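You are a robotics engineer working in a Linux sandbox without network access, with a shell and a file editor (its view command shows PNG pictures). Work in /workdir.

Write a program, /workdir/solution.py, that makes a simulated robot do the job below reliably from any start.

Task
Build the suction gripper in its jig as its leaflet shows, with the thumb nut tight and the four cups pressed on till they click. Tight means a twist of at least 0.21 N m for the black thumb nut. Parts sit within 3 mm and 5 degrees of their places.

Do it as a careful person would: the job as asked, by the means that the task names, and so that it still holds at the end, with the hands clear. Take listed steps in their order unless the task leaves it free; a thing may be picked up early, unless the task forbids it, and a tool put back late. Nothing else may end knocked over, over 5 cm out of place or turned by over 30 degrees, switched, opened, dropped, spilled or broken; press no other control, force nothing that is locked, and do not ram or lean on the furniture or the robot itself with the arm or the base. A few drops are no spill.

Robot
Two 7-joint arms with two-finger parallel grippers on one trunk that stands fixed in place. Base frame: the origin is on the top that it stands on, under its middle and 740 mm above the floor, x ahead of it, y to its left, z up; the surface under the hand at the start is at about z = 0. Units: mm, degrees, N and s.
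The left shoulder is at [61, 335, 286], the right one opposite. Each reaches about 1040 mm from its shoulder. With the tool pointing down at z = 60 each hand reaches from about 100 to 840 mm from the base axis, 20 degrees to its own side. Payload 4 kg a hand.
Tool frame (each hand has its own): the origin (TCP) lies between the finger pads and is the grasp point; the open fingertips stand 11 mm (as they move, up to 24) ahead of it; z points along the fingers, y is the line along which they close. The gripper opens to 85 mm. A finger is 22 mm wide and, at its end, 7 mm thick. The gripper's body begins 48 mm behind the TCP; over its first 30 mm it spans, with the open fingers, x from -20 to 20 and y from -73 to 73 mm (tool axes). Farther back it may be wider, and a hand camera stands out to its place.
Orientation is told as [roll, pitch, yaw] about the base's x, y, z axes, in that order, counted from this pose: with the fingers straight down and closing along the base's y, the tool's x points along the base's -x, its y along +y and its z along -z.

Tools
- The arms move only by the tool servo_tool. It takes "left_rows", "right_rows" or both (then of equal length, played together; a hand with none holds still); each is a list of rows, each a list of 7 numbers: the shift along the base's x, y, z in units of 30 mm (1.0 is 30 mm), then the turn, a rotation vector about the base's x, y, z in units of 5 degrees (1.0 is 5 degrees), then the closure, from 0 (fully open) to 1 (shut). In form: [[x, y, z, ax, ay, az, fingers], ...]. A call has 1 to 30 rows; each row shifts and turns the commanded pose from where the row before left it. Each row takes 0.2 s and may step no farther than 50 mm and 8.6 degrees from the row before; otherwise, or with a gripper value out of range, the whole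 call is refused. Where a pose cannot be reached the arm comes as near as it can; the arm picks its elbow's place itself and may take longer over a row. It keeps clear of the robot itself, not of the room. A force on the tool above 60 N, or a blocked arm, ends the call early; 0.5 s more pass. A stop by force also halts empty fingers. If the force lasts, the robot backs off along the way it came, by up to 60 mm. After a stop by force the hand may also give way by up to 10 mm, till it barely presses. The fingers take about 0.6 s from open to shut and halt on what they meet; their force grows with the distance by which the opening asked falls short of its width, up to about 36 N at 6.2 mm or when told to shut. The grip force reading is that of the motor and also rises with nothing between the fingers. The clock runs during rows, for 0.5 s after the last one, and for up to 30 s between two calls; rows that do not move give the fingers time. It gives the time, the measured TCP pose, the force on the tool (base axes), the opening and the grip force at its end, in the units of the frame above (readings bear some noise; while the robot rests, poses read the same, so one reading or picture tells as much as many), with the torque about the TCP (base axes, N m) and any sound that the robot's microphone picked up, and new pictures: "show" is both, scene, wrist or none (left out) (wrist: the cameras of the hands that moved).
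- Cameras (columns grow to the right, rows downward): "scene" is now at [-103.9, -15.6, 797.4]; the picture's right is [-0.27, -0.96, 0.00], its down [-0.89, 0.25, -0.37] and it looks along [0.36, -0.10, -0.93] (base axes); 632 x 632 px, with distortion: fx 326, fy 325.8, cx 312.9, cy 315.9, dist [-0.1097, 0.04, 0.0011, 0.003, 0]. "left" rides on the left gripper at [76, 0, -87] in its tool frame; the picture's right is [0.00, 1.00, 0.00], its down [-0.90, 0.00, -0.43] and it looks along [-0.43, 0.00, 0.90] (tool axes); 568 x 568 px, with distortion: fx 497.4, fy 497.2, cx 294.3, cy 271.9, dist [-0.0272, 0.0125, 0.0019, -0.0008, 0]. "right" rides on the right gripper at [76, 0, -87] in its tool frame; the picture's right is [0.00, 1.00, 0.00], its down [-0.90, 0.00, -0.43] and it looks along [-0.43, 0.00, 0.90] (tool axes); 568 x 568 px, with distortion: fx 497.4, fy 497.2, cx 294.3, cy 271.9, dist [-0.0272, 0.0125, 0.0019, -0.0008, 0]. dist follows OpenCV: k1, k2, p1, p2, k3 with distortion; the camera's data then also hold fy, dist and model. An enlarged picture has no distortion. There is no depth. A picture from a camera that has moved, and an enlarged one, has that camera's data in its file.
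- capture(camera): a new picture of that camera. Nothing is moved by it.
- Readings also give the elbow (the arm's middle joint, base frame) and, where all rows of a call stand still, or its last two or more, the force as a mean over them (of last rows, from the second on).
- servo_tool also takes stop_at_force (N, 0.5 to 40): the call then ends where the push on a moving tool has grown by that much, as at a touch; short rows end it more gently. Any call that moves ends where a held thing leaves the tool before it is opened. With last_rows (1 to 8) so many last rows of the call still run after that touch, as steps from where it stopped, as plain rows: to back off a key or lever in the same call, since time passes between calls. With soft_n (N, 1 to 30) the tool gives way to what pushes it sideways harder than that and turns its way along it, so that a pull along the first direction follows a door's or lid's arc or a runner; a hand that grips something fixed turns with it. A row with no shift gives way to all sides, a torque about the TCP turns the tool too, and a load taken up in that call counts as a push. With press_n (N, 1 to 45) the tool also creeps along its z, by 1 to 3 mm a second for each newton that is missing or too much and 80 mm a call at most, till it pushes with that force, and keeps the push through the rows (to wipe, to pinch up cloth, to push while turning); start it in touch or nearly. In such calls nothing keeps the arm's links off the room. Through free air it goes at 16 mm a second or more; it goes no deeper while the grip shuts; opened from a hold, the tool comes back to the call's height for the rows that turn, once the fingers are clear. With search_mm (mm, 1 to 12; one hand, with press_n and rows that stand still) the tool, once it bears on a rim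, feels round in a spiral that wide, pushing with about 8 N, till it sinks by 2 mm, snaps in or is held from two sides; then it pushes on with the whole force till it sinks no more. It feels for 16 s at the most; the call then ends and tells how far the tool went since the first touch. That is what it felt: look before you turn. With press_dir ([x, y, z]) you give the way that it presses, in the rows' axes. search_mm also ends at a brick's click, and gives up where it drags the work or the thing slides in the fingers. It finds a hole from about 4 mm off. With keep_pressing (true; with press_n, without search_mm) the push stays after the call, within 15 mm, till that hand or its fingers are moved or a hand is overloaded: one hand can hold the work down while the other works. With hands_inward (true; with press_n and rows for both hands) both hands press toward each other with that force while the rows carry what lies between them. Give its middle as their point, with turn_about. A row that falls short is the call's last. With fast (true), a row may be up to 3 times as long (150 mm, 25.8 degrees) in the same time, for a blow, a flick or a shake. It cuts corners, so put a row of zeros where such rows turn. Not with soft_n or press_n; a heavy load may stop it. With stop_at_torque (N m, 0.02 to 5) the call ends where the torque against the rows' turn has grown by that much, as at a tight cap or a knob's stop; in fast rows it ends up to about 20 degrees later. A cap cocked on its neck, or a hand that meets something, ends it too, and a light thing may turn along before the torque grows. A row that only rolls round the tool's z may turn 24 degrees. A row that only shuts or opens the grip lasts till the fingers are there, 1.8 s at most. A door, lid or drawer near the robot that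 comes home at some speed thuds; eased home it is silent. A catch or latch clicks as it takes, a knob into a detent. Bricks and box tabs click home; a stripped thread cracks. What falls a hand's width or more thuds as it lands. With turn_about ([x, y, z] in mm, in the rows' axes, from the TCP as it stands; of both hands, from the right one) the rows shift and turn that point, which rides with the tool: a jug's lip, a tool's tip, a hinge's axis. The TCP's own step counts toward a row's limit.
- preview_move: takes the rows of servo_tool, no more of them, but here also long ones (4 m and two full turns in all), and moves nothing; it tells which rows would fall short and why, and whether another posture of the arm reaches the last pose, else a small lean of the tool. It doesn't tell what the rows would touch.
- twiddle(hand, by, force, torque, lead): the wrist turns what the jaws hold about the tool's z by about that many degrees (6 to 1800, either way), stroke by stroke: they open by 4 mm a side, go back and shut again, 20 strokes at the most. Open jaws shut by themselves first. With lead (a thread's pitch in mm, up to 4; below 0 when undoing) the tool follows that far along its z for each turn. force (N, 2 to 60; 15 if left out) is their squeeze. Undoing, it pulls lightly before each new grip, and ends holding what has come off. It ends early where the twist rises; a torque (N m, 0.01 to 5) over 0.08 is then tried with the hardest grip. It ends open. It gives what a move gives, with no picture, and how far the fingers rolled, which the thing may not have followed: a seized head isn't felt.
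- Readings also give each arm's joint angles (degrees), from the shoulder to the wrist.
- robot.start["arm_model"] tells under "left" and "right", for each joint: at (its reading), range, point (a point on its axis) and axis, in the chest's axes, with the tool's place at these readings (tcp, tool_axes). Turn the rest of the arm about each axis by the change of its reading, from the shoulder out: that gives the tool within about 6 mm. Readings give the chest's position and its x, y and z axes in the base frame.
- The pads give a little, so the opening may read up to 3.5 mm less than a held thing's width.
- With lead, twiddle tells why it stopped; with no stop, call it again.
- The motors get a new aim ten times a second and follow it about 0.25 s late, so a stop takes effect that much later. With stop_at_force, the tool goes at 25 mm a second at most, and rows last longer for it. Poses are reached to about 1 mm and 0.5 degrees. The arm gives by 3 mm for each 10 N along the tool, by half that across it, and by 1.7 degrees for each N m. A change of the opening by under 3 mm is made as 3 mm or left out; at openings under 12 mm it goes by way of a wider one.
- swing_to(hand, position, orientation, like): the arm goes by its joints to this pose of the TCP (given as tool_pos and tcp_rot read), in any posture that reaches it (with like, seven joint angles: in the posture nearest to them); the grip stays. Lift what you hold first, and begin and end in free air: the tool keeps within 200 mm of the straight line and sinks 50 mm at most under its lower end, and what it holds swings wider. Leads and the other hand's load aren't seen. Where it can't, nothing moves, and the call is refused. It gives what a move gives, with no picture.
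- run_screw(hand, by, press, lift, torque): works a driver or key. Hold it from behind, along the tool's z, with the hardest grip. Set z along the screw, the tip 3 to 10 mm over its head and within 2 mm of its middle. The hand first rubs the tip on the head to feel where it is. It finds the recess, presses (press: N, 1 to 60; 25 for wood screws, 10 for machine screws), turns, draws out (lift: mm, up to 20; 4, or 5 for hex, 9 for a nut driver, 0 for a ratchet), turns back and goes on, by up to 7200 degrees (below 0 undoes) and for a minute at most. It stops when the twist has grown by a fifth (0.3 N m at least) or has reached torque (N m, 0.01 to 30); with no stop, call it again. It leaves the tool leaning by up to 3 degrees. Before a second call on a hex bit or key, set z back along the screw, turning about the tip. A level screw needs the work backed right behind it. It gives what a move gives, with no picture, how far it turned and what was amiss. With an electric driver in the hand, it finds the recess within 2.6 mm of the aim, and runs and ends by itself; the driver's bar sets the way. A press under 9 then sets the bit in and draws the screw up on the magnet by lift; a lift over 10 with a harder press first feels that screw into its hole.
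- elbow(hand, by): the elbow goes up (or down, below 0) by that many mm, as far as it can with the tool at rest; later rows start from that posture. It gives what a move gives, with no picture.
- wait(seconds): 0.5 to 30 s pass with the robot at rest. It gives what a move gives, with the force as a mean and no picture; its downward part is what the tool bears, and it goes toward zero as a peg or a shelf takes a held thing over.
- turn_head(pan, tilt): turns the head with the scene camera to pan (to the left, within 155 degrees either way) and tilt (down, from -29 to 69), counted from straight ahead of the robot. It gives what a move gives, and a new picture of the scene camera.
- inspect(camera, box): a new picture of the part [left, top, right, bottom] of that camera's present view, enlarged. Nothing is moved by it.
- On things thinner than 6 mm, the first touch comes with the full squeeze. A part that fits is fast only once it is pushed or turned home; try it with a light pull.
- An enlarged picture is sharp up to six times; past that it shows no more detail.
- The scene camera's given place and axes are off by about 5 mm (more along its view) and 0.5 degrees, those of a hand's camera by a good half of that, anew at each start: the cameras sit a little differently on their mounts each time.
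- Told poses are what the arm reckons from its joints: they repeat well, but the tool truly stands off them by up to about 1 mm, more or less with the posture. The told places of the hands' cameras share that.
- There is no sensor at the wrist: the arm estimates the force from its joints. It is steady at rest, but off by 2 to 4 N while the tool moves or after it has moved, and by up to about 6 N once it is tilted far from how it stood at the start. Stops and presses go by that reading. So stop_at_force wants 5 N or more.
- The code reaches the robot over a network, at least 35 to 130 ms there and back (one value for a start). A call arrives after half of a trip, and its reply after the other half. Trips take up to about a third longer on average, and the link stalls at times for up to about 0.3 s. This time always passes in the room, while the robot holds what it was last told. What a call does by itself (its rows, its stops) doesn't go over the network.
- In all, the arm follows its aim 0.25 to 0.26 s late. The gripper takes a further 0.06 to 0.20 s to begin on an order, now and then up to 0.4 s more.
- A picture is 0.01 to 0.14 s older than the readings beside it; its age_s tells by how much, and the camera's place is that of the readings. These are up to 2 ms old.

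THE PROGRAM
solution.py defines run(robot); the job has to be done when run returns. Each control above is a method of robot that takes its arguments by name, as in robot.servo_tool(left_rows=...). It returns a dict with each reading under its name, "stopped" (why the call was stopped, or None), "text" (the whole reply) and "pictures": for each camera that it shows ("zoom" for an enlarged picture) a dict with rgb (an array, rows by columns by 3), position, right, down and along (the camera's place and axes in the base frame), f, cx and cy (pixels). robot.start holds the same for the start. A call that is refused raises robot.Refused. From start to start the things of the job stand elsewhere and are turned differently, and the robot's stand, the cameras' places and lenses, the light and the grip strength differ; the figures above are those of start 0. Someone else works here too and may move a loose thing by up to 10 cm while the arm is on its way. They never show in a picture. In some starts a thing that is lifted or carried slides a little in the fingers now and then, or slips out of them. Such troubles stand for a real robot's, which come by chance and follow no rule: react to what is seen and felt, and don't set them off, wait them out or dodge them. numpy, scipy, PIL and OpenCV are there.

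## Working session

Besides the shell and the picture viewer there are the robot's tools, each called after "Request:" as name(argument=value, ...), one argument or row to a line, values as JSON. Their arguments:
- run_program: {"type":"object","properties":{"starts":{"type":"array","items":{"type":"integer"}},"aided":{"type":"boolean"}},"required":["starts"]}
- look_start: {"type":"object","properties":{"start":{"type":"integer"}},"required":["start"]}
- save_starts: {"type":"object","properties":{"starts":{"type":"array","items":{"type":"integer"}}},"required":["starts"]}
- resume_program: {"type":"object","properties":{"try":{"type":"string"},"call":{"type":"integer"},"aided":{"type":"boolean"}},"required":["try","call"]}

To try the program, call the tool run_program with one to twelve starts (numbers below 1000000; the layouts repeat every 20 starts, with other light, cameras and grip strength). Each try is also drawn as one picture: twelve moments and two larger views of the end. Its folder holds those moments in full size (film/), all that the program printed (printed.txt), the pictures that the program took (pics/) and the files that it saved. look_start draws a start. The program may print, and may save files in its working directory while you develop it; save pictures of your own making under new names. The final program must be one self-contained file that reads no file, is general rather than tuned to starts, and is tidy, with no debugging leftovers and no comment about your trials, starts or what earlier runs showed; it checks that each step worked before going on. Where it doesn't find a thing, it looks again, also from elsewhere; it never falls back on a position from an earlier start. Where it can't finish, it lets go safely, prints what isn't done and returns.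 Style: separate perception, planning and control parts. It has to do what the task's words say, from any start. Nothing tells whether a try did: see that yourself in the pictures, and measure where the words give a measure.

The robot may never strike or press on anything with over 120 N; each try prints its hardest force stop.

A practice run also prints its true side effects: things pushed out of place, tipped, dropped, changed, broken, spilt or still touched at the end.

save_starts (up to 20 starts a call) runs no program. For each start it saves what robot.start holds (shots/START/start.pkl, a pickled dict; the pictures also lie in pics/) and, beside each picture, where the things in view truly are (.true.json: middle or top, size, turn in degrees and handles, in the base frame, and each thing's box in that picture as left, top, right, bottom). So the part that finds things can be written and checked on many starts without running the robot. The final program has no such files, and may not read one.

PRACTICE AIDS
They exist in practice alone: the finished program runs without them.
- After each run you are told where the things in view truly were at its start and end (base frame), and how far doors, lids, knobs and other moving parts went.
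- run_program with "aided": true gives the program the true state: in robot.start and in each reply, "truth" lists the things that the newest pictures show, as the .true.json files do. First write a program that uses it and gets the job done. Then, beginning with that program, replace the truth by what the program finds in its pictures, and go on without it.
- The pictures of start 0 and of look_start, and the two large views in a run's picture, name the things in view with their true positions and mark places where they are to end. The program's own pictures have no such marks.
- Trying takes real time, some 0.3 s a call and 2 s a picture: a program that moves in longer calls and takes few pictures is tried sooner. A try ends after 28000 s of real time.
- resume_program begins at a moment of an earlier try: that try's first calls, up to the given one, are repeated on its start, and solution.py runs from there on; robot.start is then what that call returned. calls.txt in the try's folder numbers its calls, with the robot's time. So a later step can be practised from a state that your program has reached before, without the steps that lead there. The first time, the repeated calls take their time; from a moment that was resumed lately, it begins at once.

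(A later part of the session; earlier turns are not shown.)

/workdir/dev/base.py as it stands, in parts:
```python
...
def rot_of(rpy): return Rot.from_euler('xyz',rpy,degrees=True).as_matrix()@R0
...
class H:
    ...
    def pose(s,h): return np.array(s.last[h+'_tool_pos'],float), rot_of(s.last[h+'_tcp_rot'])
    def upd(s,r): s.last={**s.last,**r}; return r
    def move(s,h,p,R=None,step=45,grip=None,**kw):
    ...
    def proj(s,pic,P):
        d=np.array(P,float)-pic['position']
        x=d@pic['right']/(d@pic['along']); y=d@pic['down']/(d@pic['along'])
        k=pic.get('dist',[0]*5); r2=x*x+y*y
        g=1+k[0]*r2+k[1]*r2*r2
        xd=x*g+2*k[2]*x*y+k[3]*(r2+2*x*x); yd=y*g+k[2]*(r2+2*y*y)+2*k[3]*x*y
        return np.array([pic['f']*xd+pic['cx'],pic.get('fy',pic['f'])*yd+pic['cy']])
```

```bash
cd /workdir; ls -R runs | head -60; head -c 3000 runs/002_start0/printed.txt; cat runs/002_start0/calls.txt
```

```text
runs:
002_start0

runs/002_start0:
calls.txt
film
film.png
pics
printed.txt
solution.py

runs/002_start0/film:
00_0s.png
01_0s.png
02_0s.png
03_0s.png
04_0s.png
05_0s.png
06_5s.png
07_5s.png
08_5s.png
09_5s.png
10_5s.png
11_5s.png

runs/002_start0/pics:
000_left.json
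000_left.png
000_right.json
000_right.png
000_scene.json
000_scene.png
003_right.json
003_right.png
004_zoom.json
004_zoom.png
006_right.json
006_right.png
007_zoom.json
007_zoom.png
008_zoom.json
008_zoom.png
009_zoom.json
009_zoom.png
010_zoom.json
010_zoom.png
[{'name': 'gripper hub', 'centre': [468.0, -164.0, 31.0], 'size': [56.0, 42.0, 61.0], 'yaw': -107.0, 'tilt': 0, 'foot_top_z': [0.0, 61.0]}, {'name': 'brass cup holder', 'centre': [256.0, 26.0, 23.0], 'size': [20.0, 20.0, 46.0], 'yaw': -175.0, 'tilt': 0, 'foot_top_z': [0.0, 46.0]}, {'name': 'brass cup holder', 'centre': [354.0, -268.0, 23.0], 'size': [20.0, 20.0, 46.0], 'yaw': -106.0, 'tilt': 0, 'foot_top_z': [0.0, 46.0]}, {'name': 'brass cup holder', 'centre': [489.0, -51.0, 23.0], 'size': [20.0, 20.0, 46.0], 'yaw': -120.0, 'tilt': 0, 'foot_top_z': [0.0, 46.0]}, {'name': 'brass cup holder', 'centre': [288.0, -235.0, 23.0], 'size': [20.0, 20.0, 46.0], 'yaw': 142.0, 'tilt': 0, 'foot_top_z': [0.0, 46.0]}, {'name': 'long blue arm', 'centre': [395.0, 146.0, 7.0], 'size': [158.0, 22.0, 14.0], 'yaw': -51.0, 'tilt': 0, 'foot_top_z': [0.0, 14.0]}, {'name': 'short black arm', 'centre': [452.0, 29.0, 7.0], 'size': [126.0, 22.0, 14.0], 'yaw': 169.0, 'tilt': 0, 'foot_top_z': [0.0, 14.0]}, {'name': 'clamp disc', 'centre': [248.0, 118.0, 5.0], 'size': [34.0, 34.0, 9.0], 'yaw': -147.0, 'tilt': 0, 'foot_top_z': [0.0, 9.0]}, {'name': 'black thumb nut', 'centre': [236.0, -346.0, 7.0], 'size': [28.0, 28.0, 14.0], 'yaw': 35.0, 'tilt': 0, 'foot_top_z': [0.0, 14.0]}, {'name': 'red suction cup', 'centre': [209.0, -77.0, 15.0], 'size': [32.0, 32.0, 30.0], 'yaw': -112.0, 'tilt': 0, 'foot_top_z': [0.0, 30.0]}, {'name': 'red suction cup', 'centre': [436.0, -251.0, 15.0], 'size': [32.0, 32.0, 30.0], 'yaw': 61.0, 'tilt': 0, 'foot_top_z': [0.0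, 30.0]}, {'name': 'red suction cup', 'centre': [372.0, -410.0, 15.0], 'size': [32.0, 32.0, 30.0], 'yaw': 11.0, 'tilt': 0, 'foot_top_z': [0.0, 30.0]}, {'name': 'red suction cup', 'centre': [184.0, -181.0, 15.0], 'size': [32.0, 32.0, 30.0], 'yaw': 141.0, 'tilt': 0, 'foot_top_z': [0.0, 30.0]}, {'name': 'gripper leaflet', 'centre': [634.0, -100.0, 133.0], 'size': [420.0, 193.0, 265.0], 'yaw': -90.0, 'tilt': 0, 'foot_top_z': [0.0, 265.0]}, {'name': 'black top cover', 'centre': [405.0, -470.0, 9.0], 'size': [46.0, 46.0, 17.0], 'yaw': -180.0, 'tilt': 0, 'foot_top_z': [0.0, 17.0]}, {'name': 'green light insert', 'centre': [305.0, -490.0, 16.0], 'size': [18.0, 18.0, 32.0], 'yaw': -180.0, 'tilt': 0, 'foot_top_z': [0.0, 32.0]}]
time_s: 1.7
left_tool_pos: [429.7, 250.4, 330.2]
left_tcp_rot: [-0.1, -0.1, 0.0]
left_contact_force: [-0.6, 0.2, 0.6]
left_torque: [-0.05, 0.02, -0.45]
left_grip_width: 85.1
left_grip_force: 0.1
left_joint angles: [-13.9, 11.8, -31.9, 90.8, 6.3, 79.1, 161.3]
left_elbow: [138.9, 356.0, 697.9]
right_tool_pos: [374.3, -267.6, 339.7]
right_tcp_rot: [0.0, 0.0, 0.0]
right_contact_force: [0.2, 0.2, -1.3]
right_torque: [-0.09, 0.05, -0.01]
right_grip_width: 85.1
right_grip_force: 0.1
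right_joint angles: [119.7, -31.3, 73.1, 100.6, 29.8, 89.5, 130.5]
right_elbow: [173.9, -511.0, 648.0]
left joints allow a turn about the tool's z of: [70.0, -340.0]
chest position: [0.0, -0.0, 285.8]
chest axes: [[1.0, 0.0001, 0.0], [-0.0001, 1.0, 0.0]1 1.7 s servo_tool
2 3.4 s servo_tool
3 3.4 s capture
4 3.5 s inspect
5 4.8 s servo_tool
6 4.8 s capture
7 4.8 s inspect
8 4.9 s inspect
9 4.9 s inspect
10 5.0 s inspect
```

View /workdir/runs/002_start0/pics/004_zoom.png

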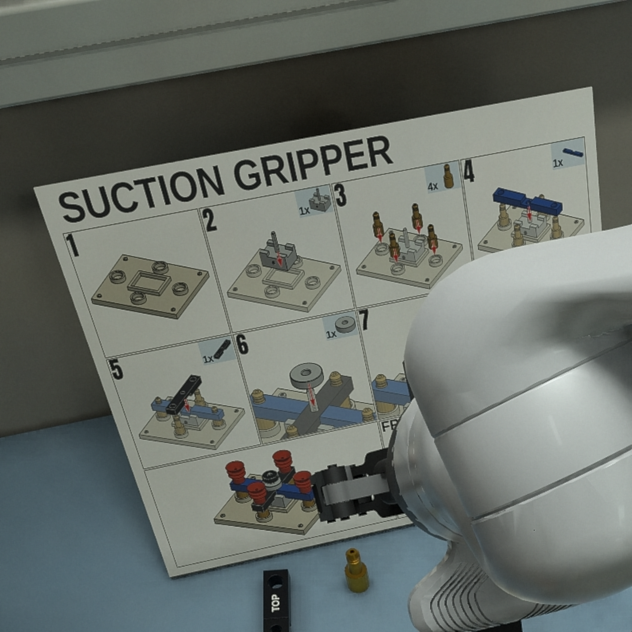

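View /workdir/runs/002_start0/pics/006_right.png

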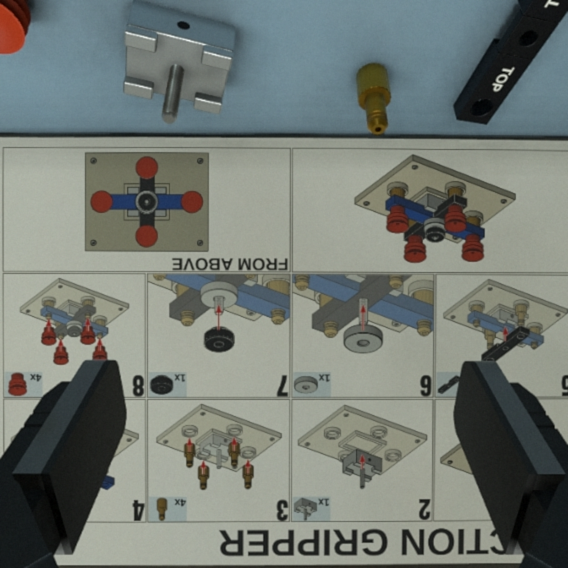

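View /workdir/runs/002_start0/film.png

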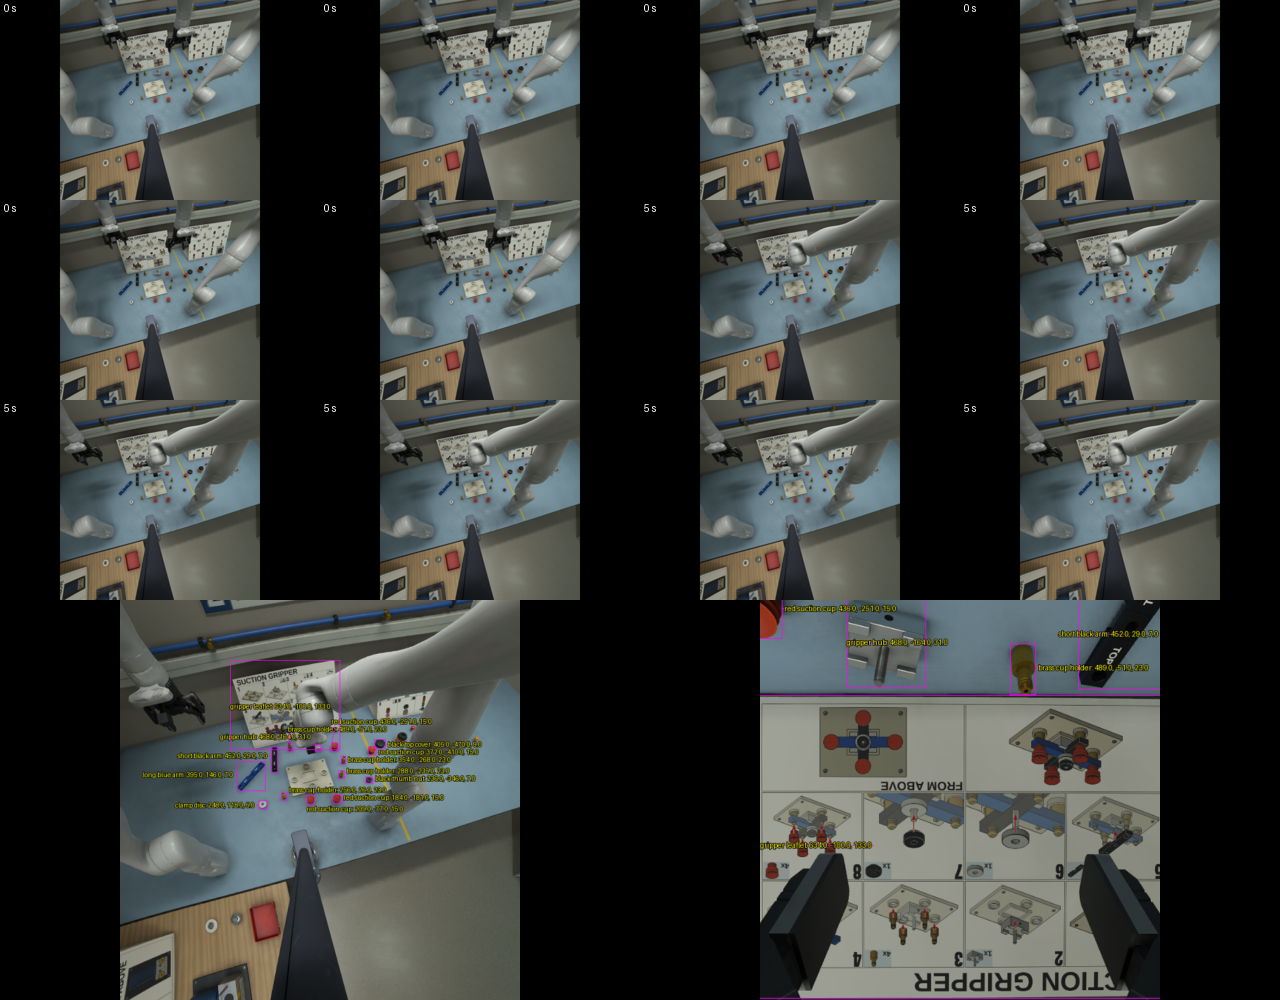

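```bash
cd /workdir; cat dev/base.py > solution.py; cat >> solution.py <<'EOF'
def run(robot):
    h=H(robot)
    r=h.move('left',[430,250,330])
    r=h.move('right',[330,-100,300],rot_of([0,-40,0]))
    r=h.move('right',[400,-100,260],rot_of([0,-20,0]))
    r=robot.capture(camera='right')
    r=h.move('right',[400,-100,330],rot_of([0,-25,0]))
    r=robot.capture(camera='right')
    r=h.move('right',[400,-100,230],rot_of([0,-35,0]))
    for b in ([80,140,220,280],[350,140,520,280],[10,265,150,405],[148,265,293,405],[290,265,435,405],[430,265,568,405],[148,390,293,530],[290,390,435,530]):
        robot.inspect(camera='right',box=b)
    r=h.move('right',[400,-180,330],rot_of([0,-35,0]))
    r=robot.capture(camera='right')
    r=h.move('right',[400,-20,330],rot_of([0,-35,0]))
    r=robot.capture(camera='right')
    # parts
    def look(P,half=45,tag=''):
        P=np.array(P,float)
        r=h.move('right',P+[0,0,160]-np.array([60,0,0]),rot_of([0,0,0]))
        pic=robot.capture(camera='right')['pictures']['right']
        u=h.proj(pic,P); d=np.linalg.norm(P-pic['position']); w=half*pic['f']/d
        robot.inspect(camera='right',box=[int(u[0]-w),int(u[1]-w),int(u[0]+w),int(u[1]+w)])
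    look([468,-164,31]); look([489,-51,23],30); look([452,29,7],70); look([436,-251,15],30); look([236,-346,7],25);look([330,-100,5],110)
    h.move('right',[300,-300,300])
    def lookl(P,half=45,tag=''):
        P=np.array(P,float)
        r=h.move('left',P+[0,0,160]-np.array([60,0,0]),rot_of([0,0,0]))
        pic=robot.capture(camera='left')['pictures']['left']
        u=h.proj(pic,P); d=np.linalg.norm(P-pic['position']); w=half*pic['f']/d
        robot.inspect(camera='left',box=[int(u[0]-w),int(u[1]-w),int(u[0]+w),int(u[1]+w)])
    lookl([395,146,7],80); lookl([248,118,5],25)
EOF
```

```text
(no output)
```

Request:
run_program(
  starts=[0],
)

```text
start 0: the program ran to its end; ended at 30 s after 44 calls; force stops 0; side effects: none; picture: runs/003_start0/film.png
truly, at the start (base frame, mm): gripper hub middle [468.0, -164.0, 31.0], turned -107.0 degrees; brass cup holder middle [256.0, 26.0, 23.0], turned -175.0 degrees; brass cup holder middle [354.0, -268.0, 23.0], turned -106.0 degrees; brass cup holder middle [489.0, -51.0, 23.0], turned -120.0 degrees; brass cup holder middle [288.0, -235.0, 23.0], turned 142.0 degrees; long blue arm middle [395.0, 146.0, 7.0], turned -51.0 degrees; short black arm middle [452.0, 29.0, 7.0], turned 169.0 degrees; clamp disc middle [248.0, 118.0, 5.0], turned -147.0 degrees; black thumb nut middle [236.0, -346.0, 7.0], turned 35.0 degrees; red suction cup middle [209.0, -77.0, 15.0], turned -112.0 degrees; red suction cup middle [436.0, -251.0, 15.0], turned 61.0 degrees; red suction cup middle [372.0, -410.0, 15.0], turned 11.0 degrees; red suction cup middle [184.0, -181.0, 15.0], turned 141.0 degrees; gripper leaflet middle [634.0, -100.0, 133.0], turned -90.0 degrees; black top cover middle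 [405.0, -470.0, 9.0], turned -180.0 degrees; green light insert middle [305.0, -490.0, 16.0], turned -180.0 degrees
truly, at the end (base frame, mm): gripper hub middle [468.0, -164.0, 31.0], turned -107.0 degrees; brass cup holder middle [256.0, 26.0, 23.0], turned -175.0 degrees; brass cup holder middle [354.0, -268.0, 23.0], turned -106.0 degrees; brass cup holder middle [489.0, -51.0, 23.0], turned -120.0 degrees; brass cup holder middle [288.0, -235.0, 23.0], turned 142.0 degrees; long blue arm middle [395.0, 146.0, 7.0], turned -51.0 degrees; short black arm middle [452.0, 29.0, 7.0], turned 169.0 degrees; clamp disc middle [248.0, 118.0, 5.0], turned -147.0 degrees; black thumb nut middle [236.0, -346.0, 7.0], turned 35.0 degrees; red suction cup middle [209.0, -77.0, 15.0], turned -112.0 degrees; red suction cup middle [436.0, -251.0, 15.0], turned 61.0 degrees; red suction cup middle [372.0, -410.0, 15.0], turned 11.0 degrees; red suction cup middle [184.0, -181.0, 15.0], turned 141.0 degrees; green light insert middle [305.0, -490.0, 16.0], turned -180.0 degrees; black top cover middle [405.0, -470.0, 9.0], turned -180.0 degrees; orange lens middle [395.0, -570.0, 26.0], turned -180.0 degrees
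```

```bash
cd /workdir; ls runs/003_start0/pics/*.png; cat > dev/mont.py <<'EOF'
import sys
from PIL import Image, ImageDraw
def mont(files,out,cols=2,size=None,rot=0,label=True):
    ims=[Image.open(f).convert('RGB').rotate(rot) for f in files]
    if size: ims=[i.resize((size,int(size*i.height/i.width)),Image.LANCZOS) for i in ims]
    w=max(i.width for i in ims); h=max(i.height for i in ims)
    rows=(len(ims)+cols-1)//cols
    M=Image.new('RGB',(w*cols,h*rows))
    for k,i in enumerate(ims):
        if label: ImageDraw.Draw(i).text((3,3),files[k].split('/')[-1],fill=(255,255,0))
        M.paste(i,((k%cols)*w,(k//cols)*h))
    M.save(out)
if __name__=='__main__':
    out,cols,size,rot=sys.argv[1:5]
    mont(sys.argv[5:],out,int(cols),int(size),int(rot))
EOF
P=runs/003_start0/pics; python3 dev/mont.py /tmp/a.png 3 480 180 $P/008_zoom.png $P/009_zoom.png $P/010_zoom.png $P/011_zoom.png $P/012_zoom.png $P/013_zoom.png $P/014_zoom.png $P/015_zoom.png $P/017_right.png
```

```text
runs/003_start0/pics/000_left.png
runs/003_start0/pics/000_right.png
runs/003_start0/pics/000_scene.png
runs/003_start0/pics/005_right.png
runs/003_start0/pics/007_right.png
runs/003_start0/pics/009_zoom.png
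runs/003_start0/pics/010_zoom.png
runs/003_start0/pics/011_zoom.png
runs/003_start0/pics/012_zoom.png
runs/003_start0/pics/013_zoom.png
runs/003_start0/pics/014_zoom.png
runs/003_start0/pics/015_zoom.png
runs/003_start0/pics/016_zoom.png
runs/003_start0/pics/018_right.png
runs/003_start0/pics/021_right.png
runs/003_start0/pics/023_right.png
runs/003_start0/pics/024_zoom.png
runs/003_start0/pics/026_right.png
runs/003_start0/pics/027_zoom.png
runs/003_start0/pics/029_right.png
runs/003_start0/pics/030_zoom.png
runs/003_start0/pics/033_right.png
runs/003_start0/pics/034_zoom.png
runs/003_start0/pics/036_right.png
runs/003_start0/pics/037_zoom.png
runs/003_start0/pics/040_right.png
runs/003_start0/pics/041_zoom.png
runs/003_start0/pics/044_left.png
runs/003_start0/pics/045_zoom.png
runs/003_start0/pics/048_left.png
runs/003_start0/pics/049_zoom.pngTraceback (most recent call last):
  File "/workdir/dev/mont.py", line 15, in <module>
    mont(sys.argv[5:],out,int(cols),int(size),int(rot))
    ~~~~^^^^^^^^^^^^^^^^^^^^^^^^^^^^^^^^^^^^^^^^^^^^^^^
  File "/workdir/dev/mont.py", line 4, in mont
    ims=[Image.open(f).convert('RGB').rotate(rot) for f in files]
         ~~~~~~~~~~^^^
    fp = builtins.open(filename, "rb")
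FileNotFoundError: [Errno 2] No such file or directory: 'runs/003_start0/pics/008_zoom.png'
```

View /tmp/a.png

```text
The path /tmp/a.png does not exist. Please provide a valid path.
```

```bash
cd /workdir; P=runs/003_start0/pics; python3 dev/mont.py /tmp/a.png 3 480 180 $P/009_zoom.png $P/010_zoom.png $P/011_zoom.png $P/012_zoom.png $P/013_zoom.png $P/014_zoom.png $P/015_zoom.png $P/016_zoom.png $P/018_right.png;  python3 dev/mont.py /tmp/b.png 3 500 180 $P/024_zoom.png $P/027_zoom.png $P/030_zoom.png $P/034_zoom.png $P/037_zoom.png $P/041_zoom.png $P/045_zoom.png $P/049_zoom.png $P/021_right.png
```

```text
(no output)
```

View /tmp/a.png

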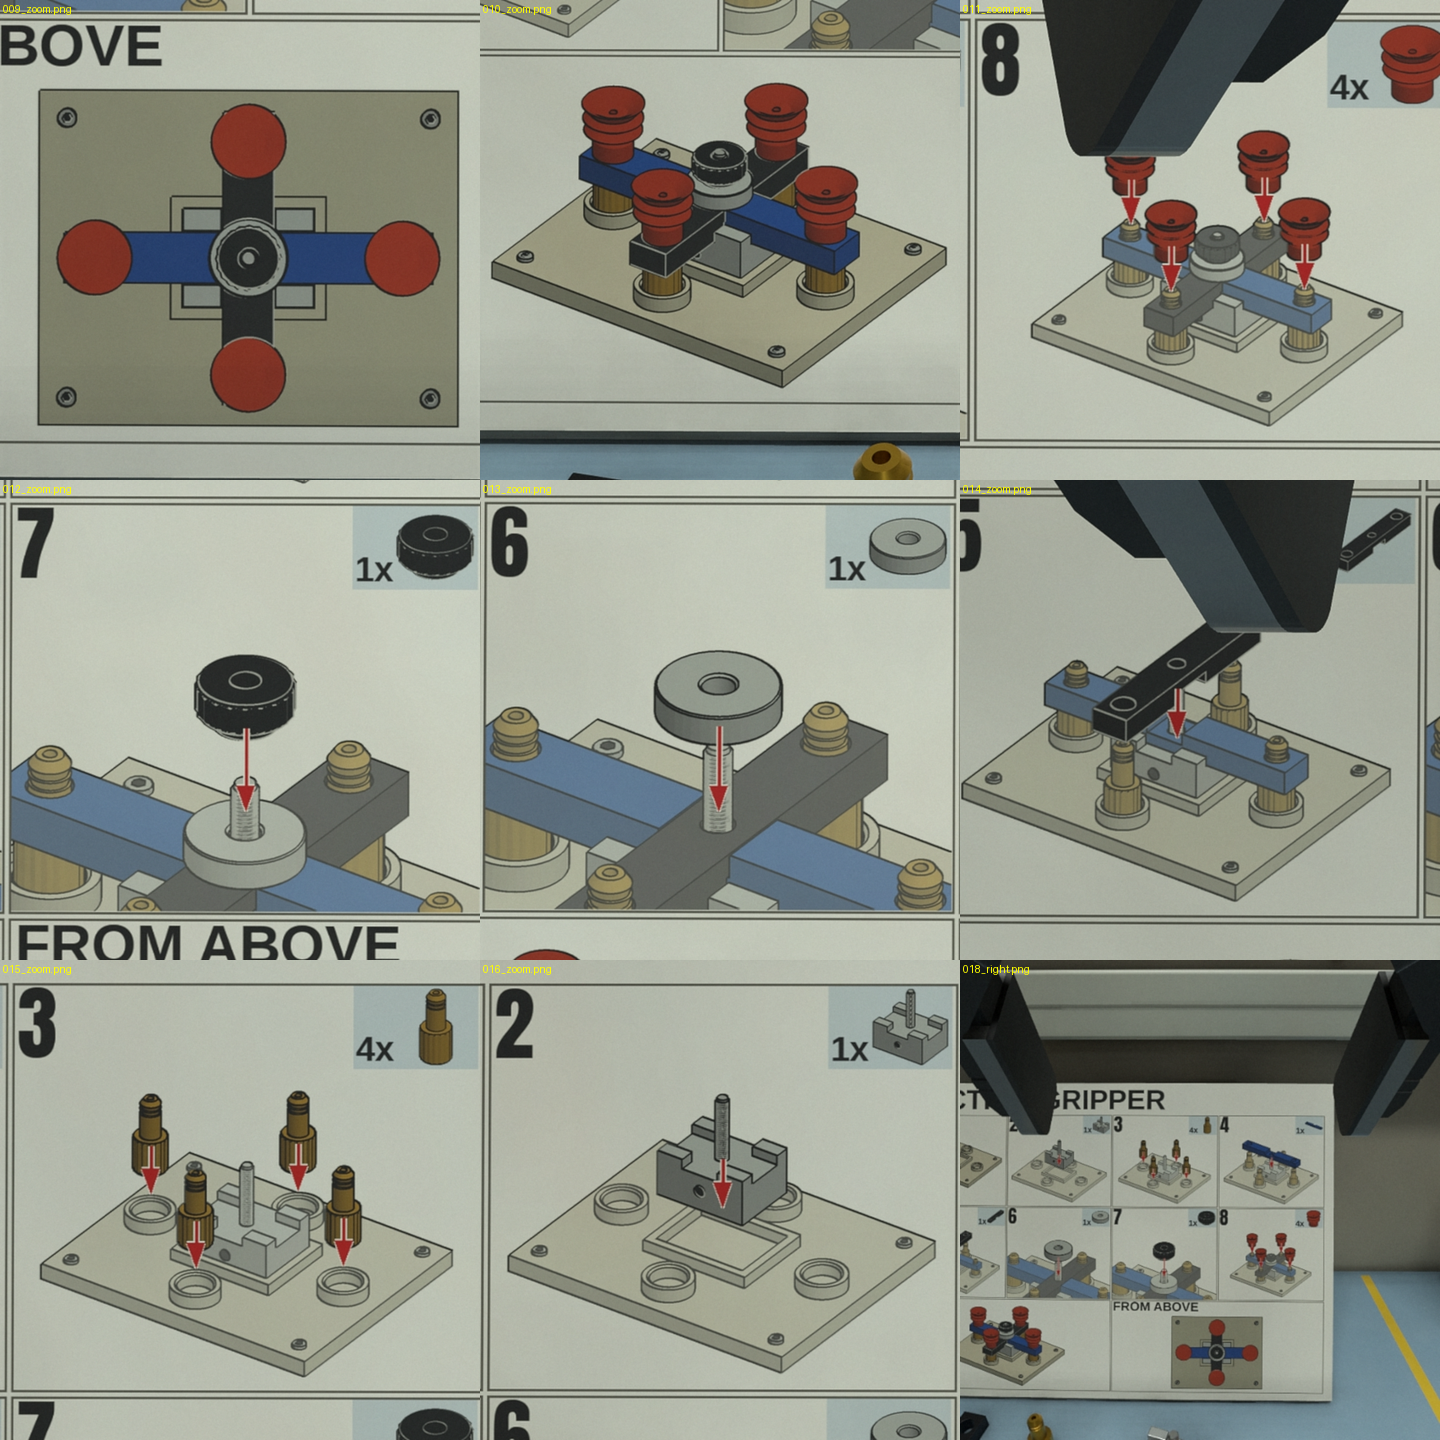

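View /tmp/b.png

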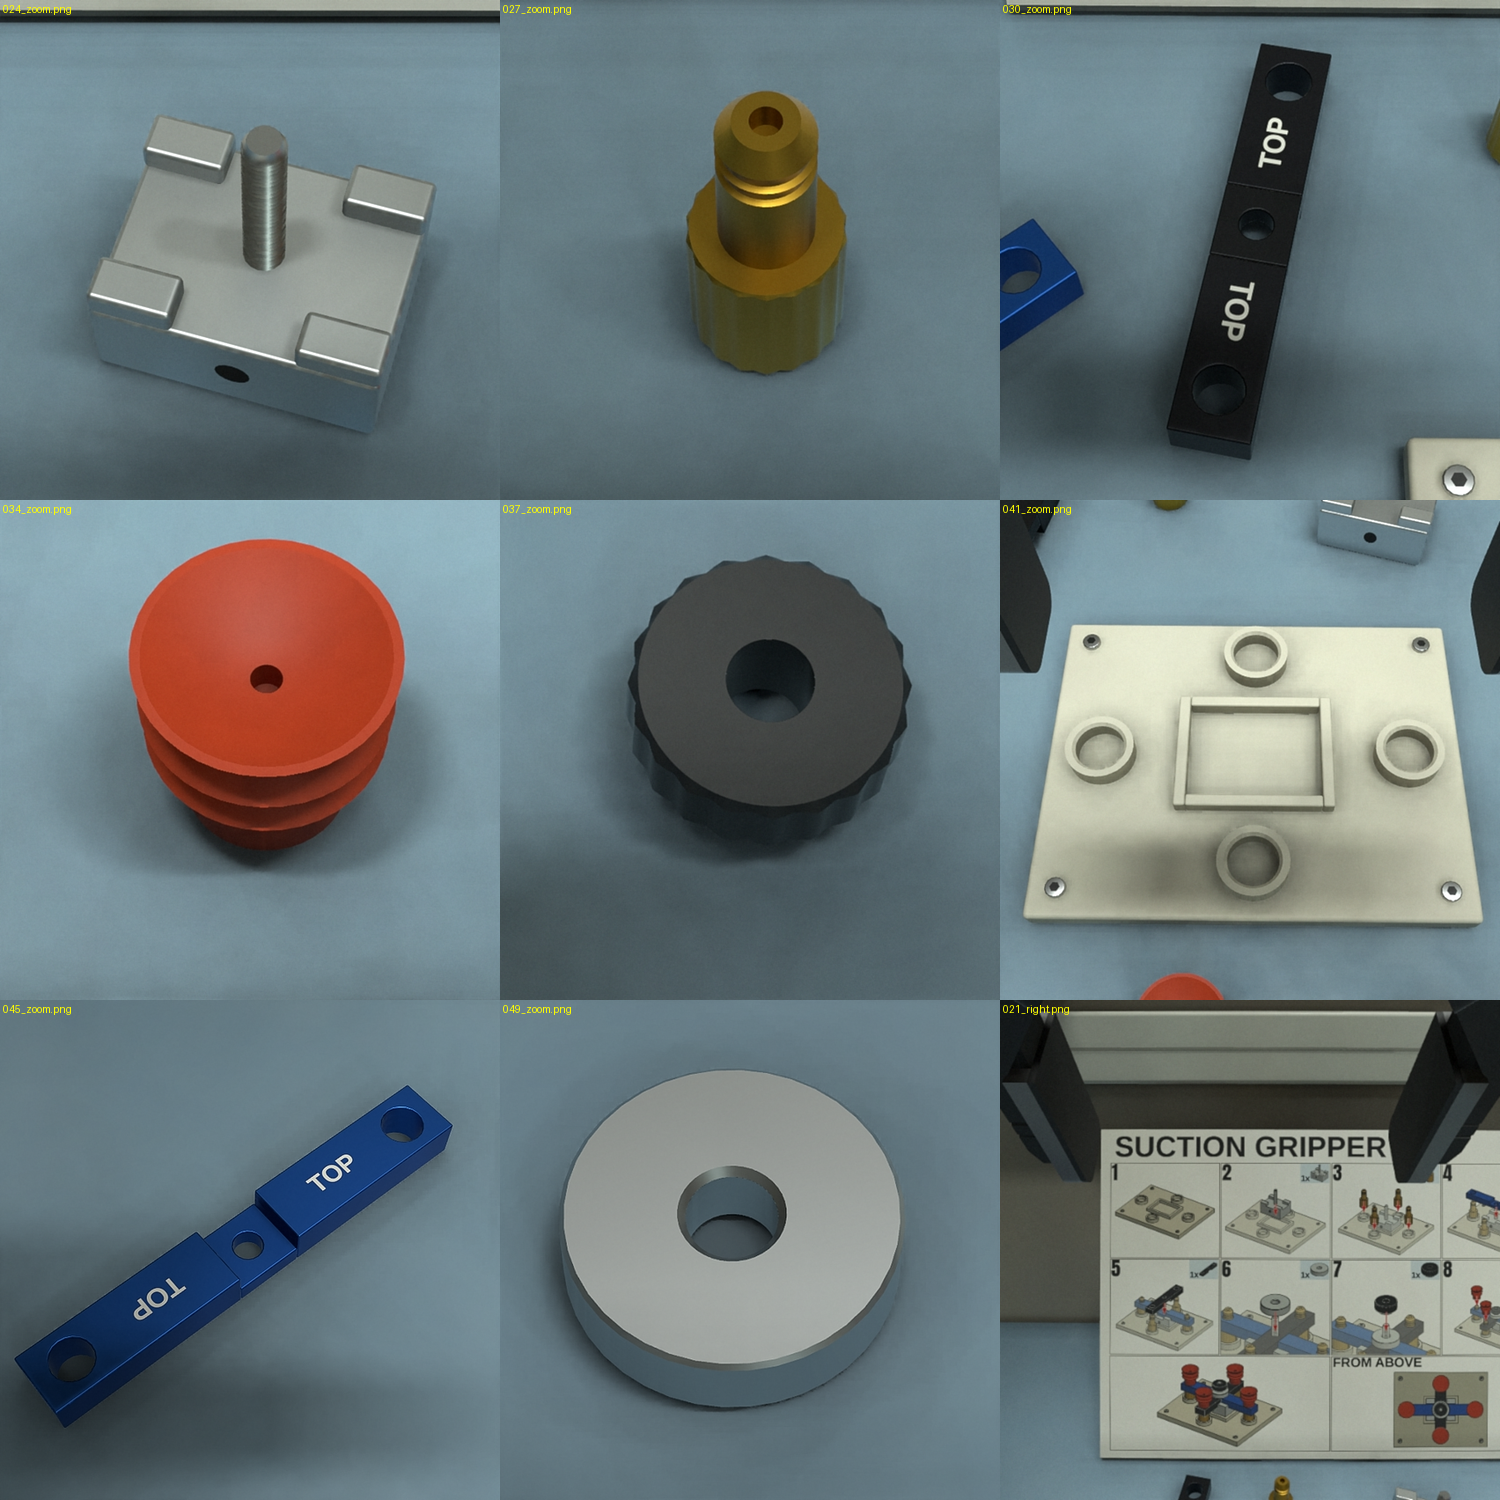

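```bash
cd /workdir; python3 -c "
from PIL import Image, ImageDraw
im=Image.new('RGB',(4*400,4*300))
for j in range(16):
    i=Image.open(f'/workdir/shots/{4+j}/pics/000_scene.png').crop((116,130,516,430))
    ImageDraw.Draw(i).text((3,3),str(4+j),fill=(255,255,0))
    im.paste(i,((j%4)*400,(j//4)*300))
im.save('/tmp/a.png')
import pickle
for i in range(20):
    s=pickle.load(open(f'shots/{i}/start.pkl','rb'))
    p=s['pictures']
    print(i,[(c,p[c]['f'],p[c]['rgb'].shape[0],round(p[c]['cx']),round(p[c]['cy']),p[c]['dist'][0]) for c in p], p['scene']['position'], p['left']['position']-s['left_tool_pos'],p['left']['along'], p['right']['position']-s['right_tool_pos'])
"
```

```text
0 [('scene', 326.0, 632, 313, 316, np.float64(-0.1097)), ('right', 497.4, 568, 294, 272, np.float64(-0.0272)), ('left', 497.4, 568, 294, 272, np.float64(-0.0272))] [-103.9  -15.6  797.4] [-75.6   0.1  85.8] [ 4.280e-01 -2.000e-04 -9.038e-01] [-75.9  -0.4  87.9]
1 [('scene', 255.8, 632, 313, 316, np.float64(-0.1097)), ('right', 497.4, 568, 294, 272, np.float64(-0.0272)), ('left', 497.4, 568, 294, 272, np.float64(-0.0272))] [-85.   -5.5 813.8] [-75.8  -0.2  86. ] [ 0.4295  0.0019 -0.9031] [-75.7  -1.   87.7]
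2 [('scene', 346.3, 632, 313, 316, np.float64(-0.1097)), ('right', 497.4, 568, 294, 272, np.float64(-0.0272)), ('left', 497.4, 568, 294, 272, np.float64(-0.0272))] [-103.4   -8.3  796.6] [-75.9   0.   86.1] [ 4.302e-01 -6.000e-04 -9.028e-01] [-75.8  -0.4  87.8]
3 [('scene', 273.6, 632, 313, 316, np.float64(-0.1097)), ('right', 497.4, 568, 294, 272, np.float64(-0.0272)), ('left', 497.4, 568, 294, 272, np.float64(-0.0272))] [-97.6 -10.1 801.6] [-75.9   0.2  85.9] [ 4.305e-01 -6.000e-04 -9.026e-01] [-75.8   0.5  88. ]
4 [('scene', 337.5, 632, 313, 316, np.float64(-0.1097)), ('right', 497.4, 568, 294, 272, np.float64(-0.0272)), ('left', 497.4, 568, 294, 272, np.float64(-0.0272))] [-100.5  -14.1  799.8] [-76.    0.6  86.1] [ 0.4301  0.0018 -0.9028] [-76.3   0.1  87.6]
5 [('scene', 327.3, 632, 313, 316, np.float64(-0.1097)), ('right', 497.4, 568, 294, 272, np.float64(-0.0272)), ('left', 497.4, 568, 294, 272, np.float64(-0.0272))] [-93.5   4.  804.5] [-76.2   0.6  86.2] [ 0.4307 -0.0015 -0.9025] [-76.5   0.4  87.7]
6 [('scene', 274.9, 632, 313, 316, np.float64(-0.1097)), ('right', 497.4, 568, 294, 272, np.float64(-0.0272)), ('left', 497.4, 568, 294, 272, np.float64(-0.0272))] [-102.9    2.7  796.7] [-76.4  -0.1  86.2] [ 0.4277  0.0011 -0.9039] [-77.1   0.1  87.5]
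7 [('scene', 282.8, 632, 313, 316, np.float64(-0.1097)), ('right', 497.4, 568, 294, 272, np.float64(-0.0272)), ('left', 497.4, 568, 294, 272, np.float64(-0.0272))] [-93.9  -6.3 804.4] [-76.2   0.5  86.4] [ 0.4309  0.0028 -0.9025] [-76.5   0.3  87.5]
8 [('scene', 298.8, 632, 313, 316, np.float64(-0.1097)), ('right', 497.4, 568, 294, 272, np.float64(-0.0272)), ('left', 497.4, 568, 294, 272, np.float64(-0.0272))] [-99.   -6.2 799.9] [-76.3   0.5  85.8] [ 4.300e-01  1.000e-04 -9.028e-01] [-75.9   0.5  87.9]
9 [('scene', 272.4, 632, 313, 316, np.float64(-0.1097)), ('right', 497.4, 568, 294, 272, np.float64(-0.0272)), ('left', 497.4, 568, 294, 272, np.float64(-0.0272))] [-96.    1.6 802.3] [-76.1   0.5  85.7] [ 4.296e-01  2.000e-04 -9.030e-01] [-75.8   1.1  87.9]
10 [('scene', 292.0, 632, 313, 316, np.float64(-0.1097)), ('right', 497.4, 568, 294, 272, np.float64(-0.0272)), ('left', 497.4, 568, 294, 272, np.float64(-0.0272))] [-1.028e+02 -7.000e-01  7.967e+02] [-76.6   0.1  86.2] [ 4.290e-01  8.000e-04 -9.033e-01] [-77.    0.5  87.9]
11 [('scene', 358.3, 632, 313, 316, np.float64(-0.1097)), ('right', 497.4, 568, 294, 272, np.float64(-0.0272)), ('left', 497.4, 568, 294, 272, np.float64(-0.0272))] [-102.2   -5.   797.2] [-76.3   0.5  85.8] [ 4.296e-01 -3.000e-04 -9.030e-01] [-76.3   0.3  87.7]
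12 [('scene', 314.4, 632, 313, 316, np.float64(-0.1097)), ('right', 497.4, 568, 294, 272, np.float64(-0.0272)), ('left', 497.4, 568, 294, 272, np.float64(-0.0272))] [-101.   -17.4  800. ] [-76.3   0.1  85.9] [ 4.320e-01  6.000e-04 -9.019e-01] [-76.4   0.5  87.8]
13 [('scene', 270.6, 632, 313, 316, np.float64(-0.1097)), ('right', 497.4, 568, 294, 272, np.float64(-0.0272)), ('left', 497.4, 568, 294, 272, np.float64(-0.0272))] [-103.4    8.   796.6] [-76.6  -0.1  86. ] [ 0.4307  0.001  -0.9025] [-77.3  -0.4  87.7]
14 [('scene', 265.0, 632, 313, 316, np.float64(-0.1097)), ('right', 497.4, 568, 294, 272, np.float64(-0.0272)), ('left', 497.4, 568, 294, 272, np.float64(-0.0272))] [-100.2  -15.8  800.3] [-76.3  -0.3  85.9] [ 0.4309 -0.0014 -0.9024] [-76.6  -0.6  87.5]
15 [('scene', 268.3, 632, 313, 316, np.float64(-0.1097)), ('right', 497.4, 568, 294, 272, np.float64(-0.0272)), ('left', 497.4, 568, 294, 272, np.float64(-0.0272))] [-96.3 -13.2 803. ] [-76.5   0.1  86.2] [ 4.309e-01  4.000e-04 -9.024e-01] [-76.8   0.3  87.7]
16 [('scene', 356.9, 632, 313, 316, np.float64(-0.1097)), ('right', 497.4, 568, 294, 272, np.float64(-0.0272)), ('left', 497.4, 568, 294, 272, np.float64(-0.0272))] [-9.120e+01 -5.000e-01  8.066e+02] [-76.4   0.3  86.1] [ 4.309e-01 -1.000e-04 -9.024e-01] [-76.4   0.7  87.7]
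17 [('scene', 268.6, 632, 313, 316, np.float64(-0.1097)), ('right', 497.4, 568, 294, 272, np.float64(-0.0272)), ('left', 497.4, 568, 294, 272, np.float64(-0.0272))] [-95.3   6.7 803. ] [-76.6   0.1  86.1] [ 4.305e-01  9.000e-04 -9.026e-01] [-77.3   0.8  87. ]
18 [('scene', 308.7, 632, 313, 316, np.float64(-0.1097)), ('right', 497.4, 568, 294, 272, np.float64(-0.0272)), ('left', 497.4, 568, 294, 272, np.float64(-0.0272))] [-96.9   2.3 801.4] [-76.1  -0.4  86.1] [ 0.4286  0.0013 -0.9035] [-76.8  -0.9  87.7]
19 [('scene', 336.3, 632, 313, 316, np.float64(-0.1097)), ('right', 497.4, 568, 294, 272, np.float64(-0.0272)), ('left', 497.4, 568, 294, 272, np.float64(-0.0272))] [-105.6   25.5  798.9] [-76.5  -0.3  86.1] [ 4.308e-01 -7.000e-04 -9.025e-01] [-76.6  -0.1  87.5]
```

View /tmp/a.png

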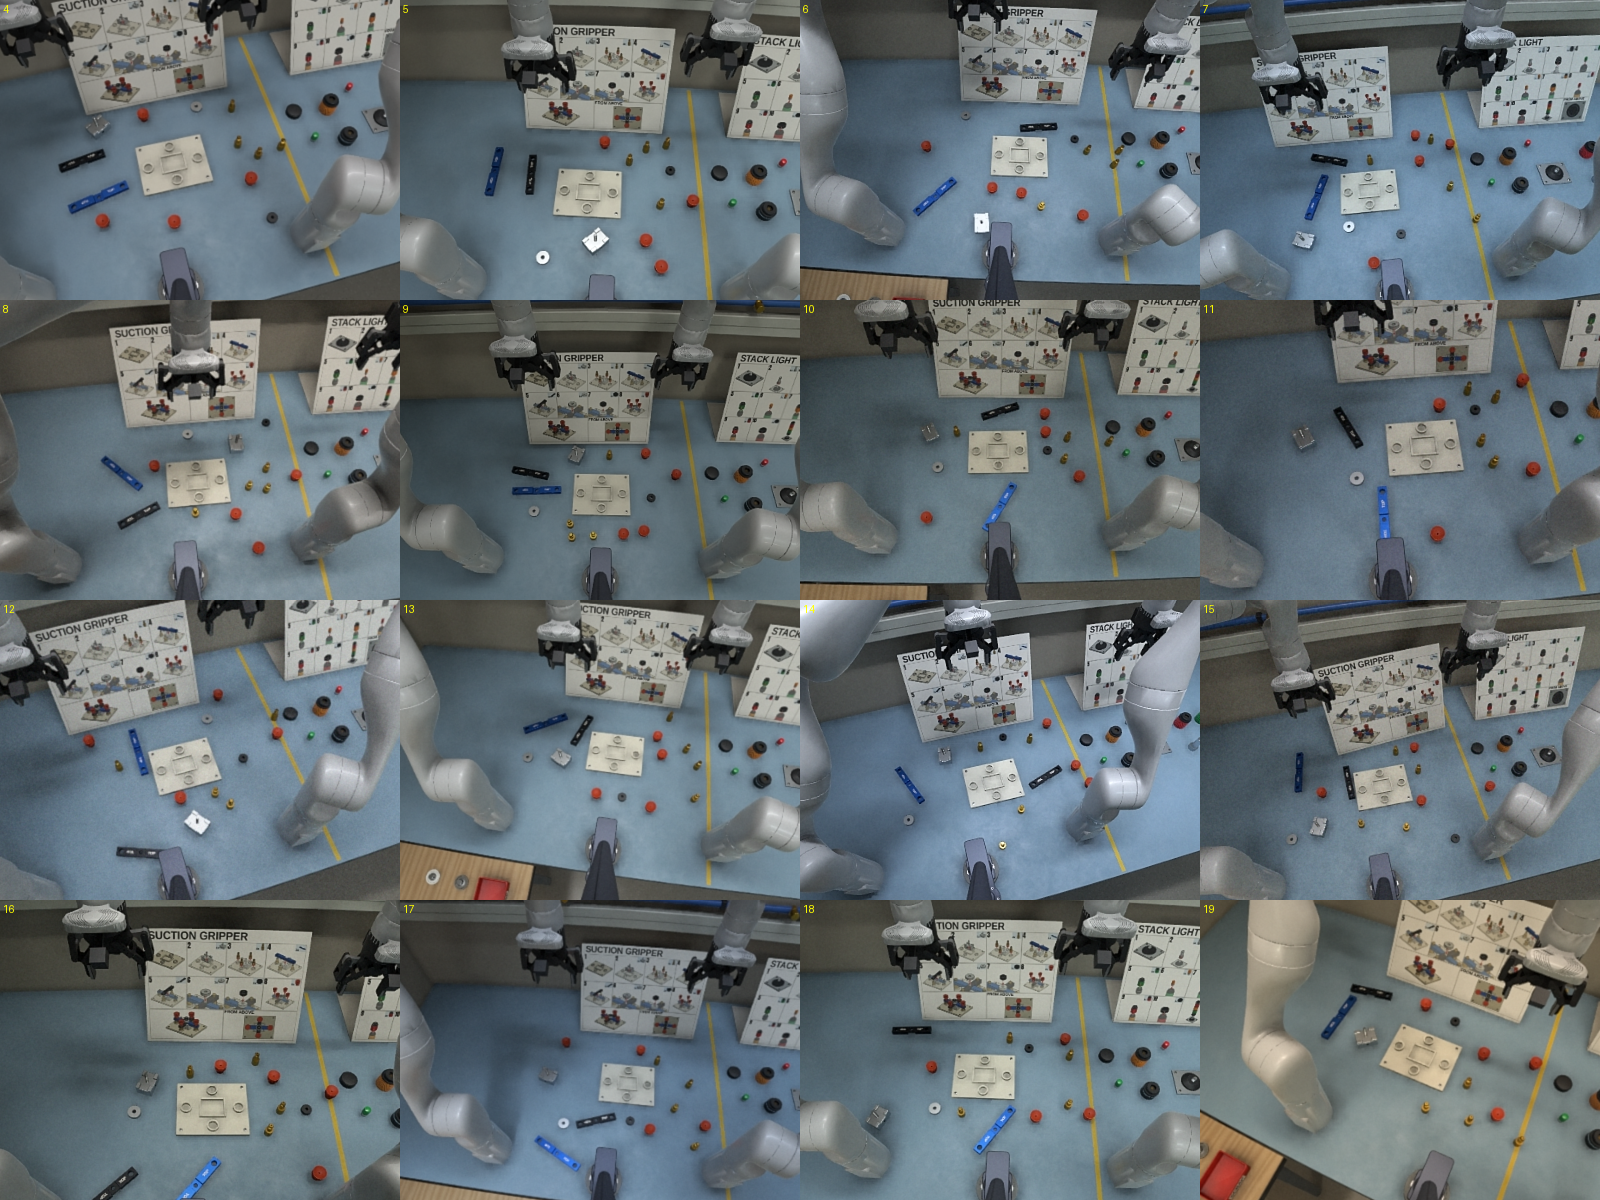

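```bash
cd /workdir; cat >> dev/base.py <<'EOF'
    def settle(s): return s.upd(s.r.wait(seconds=0.5))
    def shot(s,h,P,half,tag):
        s.settle()
        P=np.array(P,float)
        p,R=s.pose(h)
        pic=dict(position=p+R@np.array([76,0,-87.]),right=R@np.array([0,1.,0]),down=R@np.array([-.903,0,-.43]),along=R@np.array([-.43,0,.903]),f=497.4,cx=294.3,cy=271.9)
        u=s.proj(pic,P); d=(P-pic['position'])@pic['along']; w=min(half*pic['f']/d,283)
        u=np.clip(u,w,568-w)
        r=s.r.inspect(camera=h,box=[int(u[0]-w),int(u[1]-w),int(u[0]+w),int(u[1]+w)])
        pickle.dump(dict(pic=r['pictures']['zoom'],tool=(p,R),hand=h,P=P,width=s.last[h+'_grip_width']),open(tag+'.pkl','wb'))
    def view(s,h,P,az,el,dist):
        """camera looks along azimuth az, el below the horizon"""
        P=np.array(P,float)
        R=Rot.from_euler('z',az,degrees=True).as_matrix()@rot_of([0,-(90-el-25.5),0])
        al=R@np.array([-.43,0,.903])
        p=P-dist*al-R@np.array([76,0,-87.])
        r=s.move(h,p,R)
        q,Q=s.pose(h)
        if np.linalg.norm(q-p)>5 or r['stopped']: print('short',h,P,az,el,p,q,r['text'][:300])
    def up(s,h,z=250):
        p,R=s.pose(h); s.move(h,[p[0],p[1],z])
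EOF
cat dev/base.py > solution.py; cat >> solution.py <<'EOF'
def run(robot):
    h=H(robot)
    print(robot.preview_move(right_rows=[[0,0,-5,0,0,0,0],[-9,6,0,0,0,0,0],[-2,2,0,0,0,30,0]]))
    print(robot.preview_move(right_rows=[[0,0,-5,0,0,0,0]]))
    r=h.move('left',[400,330,300])
    J=[330,-100,8]
    for k,(az,el,d) in enumerate([(0,64.5,280),(50,64.5,280),(100,64.5,280),(150,64.5,280),(60,88,280),(0,88,280),(-50,64.5,280),(0,40,280),(80,35,280)]):
        h.view('right',J,az,el,d); h.shot('right',J,120,f'jigR{k}')
        if k in (0,8):
            h.shot('right',[330,-151-17*0,12] if 0 else [330,-168,12],28,f'ringR{k}'); h.shot('right',J,45,f'frameR{k}')
    for k,(az,el,d) in enumerate([(80,20,240),(0,25,240),(40,60,220)]):
        h.up('right'); h.view('right',[468,-164,30],az,el,d); h.shot('right',[468,-164,30],45,f'hub{k}')
    for k,(az,el,d) in enumerate([(100,15,240),(0,60,220)]):
        h.up('right'); h.view('right',[184,-181,15],az,el,d); h.shot('right',[184,-181,15],24,f'cup{k}')
    for k,(az,el,d) in enumerate([(150,15,240),(90,60,220)]):
        h.up('right'); h.view('right',[288,-235,23],az,el,d); h.shot('right',[288,-235,23],28,f'holder{k}')
    for k,(az,el,d) in enumerate([(170,17,260),(90,60,220)]):
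        h.up('right'); h.view('right',[236,-346,7],az,el,d); h.shot('right',[236,-346,7],22,f'nut{k}')
    h.up('right'); h.move('right',[330,-350,300],rot_of([0,0,0]))
    for k,(az,el,d) in enumerate([(0,64.5,280),(-50,64.5,280),(-100,64.5,280),(-150,64.5,280),(-60,88,280),(-80,35,280)]):
        h.view('left',J,az,el,d); h.shot('left',J,120,f'jigL{k}')
    for k,(az,el,d) in enumerate([(-100,15,260),(-60,60,220)]):
        h.up('left'); h.view('left',[248,118,5],az,el,d); h.shot('left',[248,118,5],24,f'disc{k}')
    for k,(az,el,d) in enumerate([(-140,20,260),(-51,60,260),(39,55,260)]):
        h.up('left'); h.view('left',[395,146,7],az,el,d); h.shot('left',[395,146,7],90,f'blue{k}')
    for k,(az,el,d) in enumerate([(-100,25,260),(-10,60,260)]):
        h.up('left'); h.view('left',[452,29,7],az,el,d); h.shot('left',[452,29,7],72,f'black{k}')
    h.up('left')
EOF
```

```text
(no output)
```

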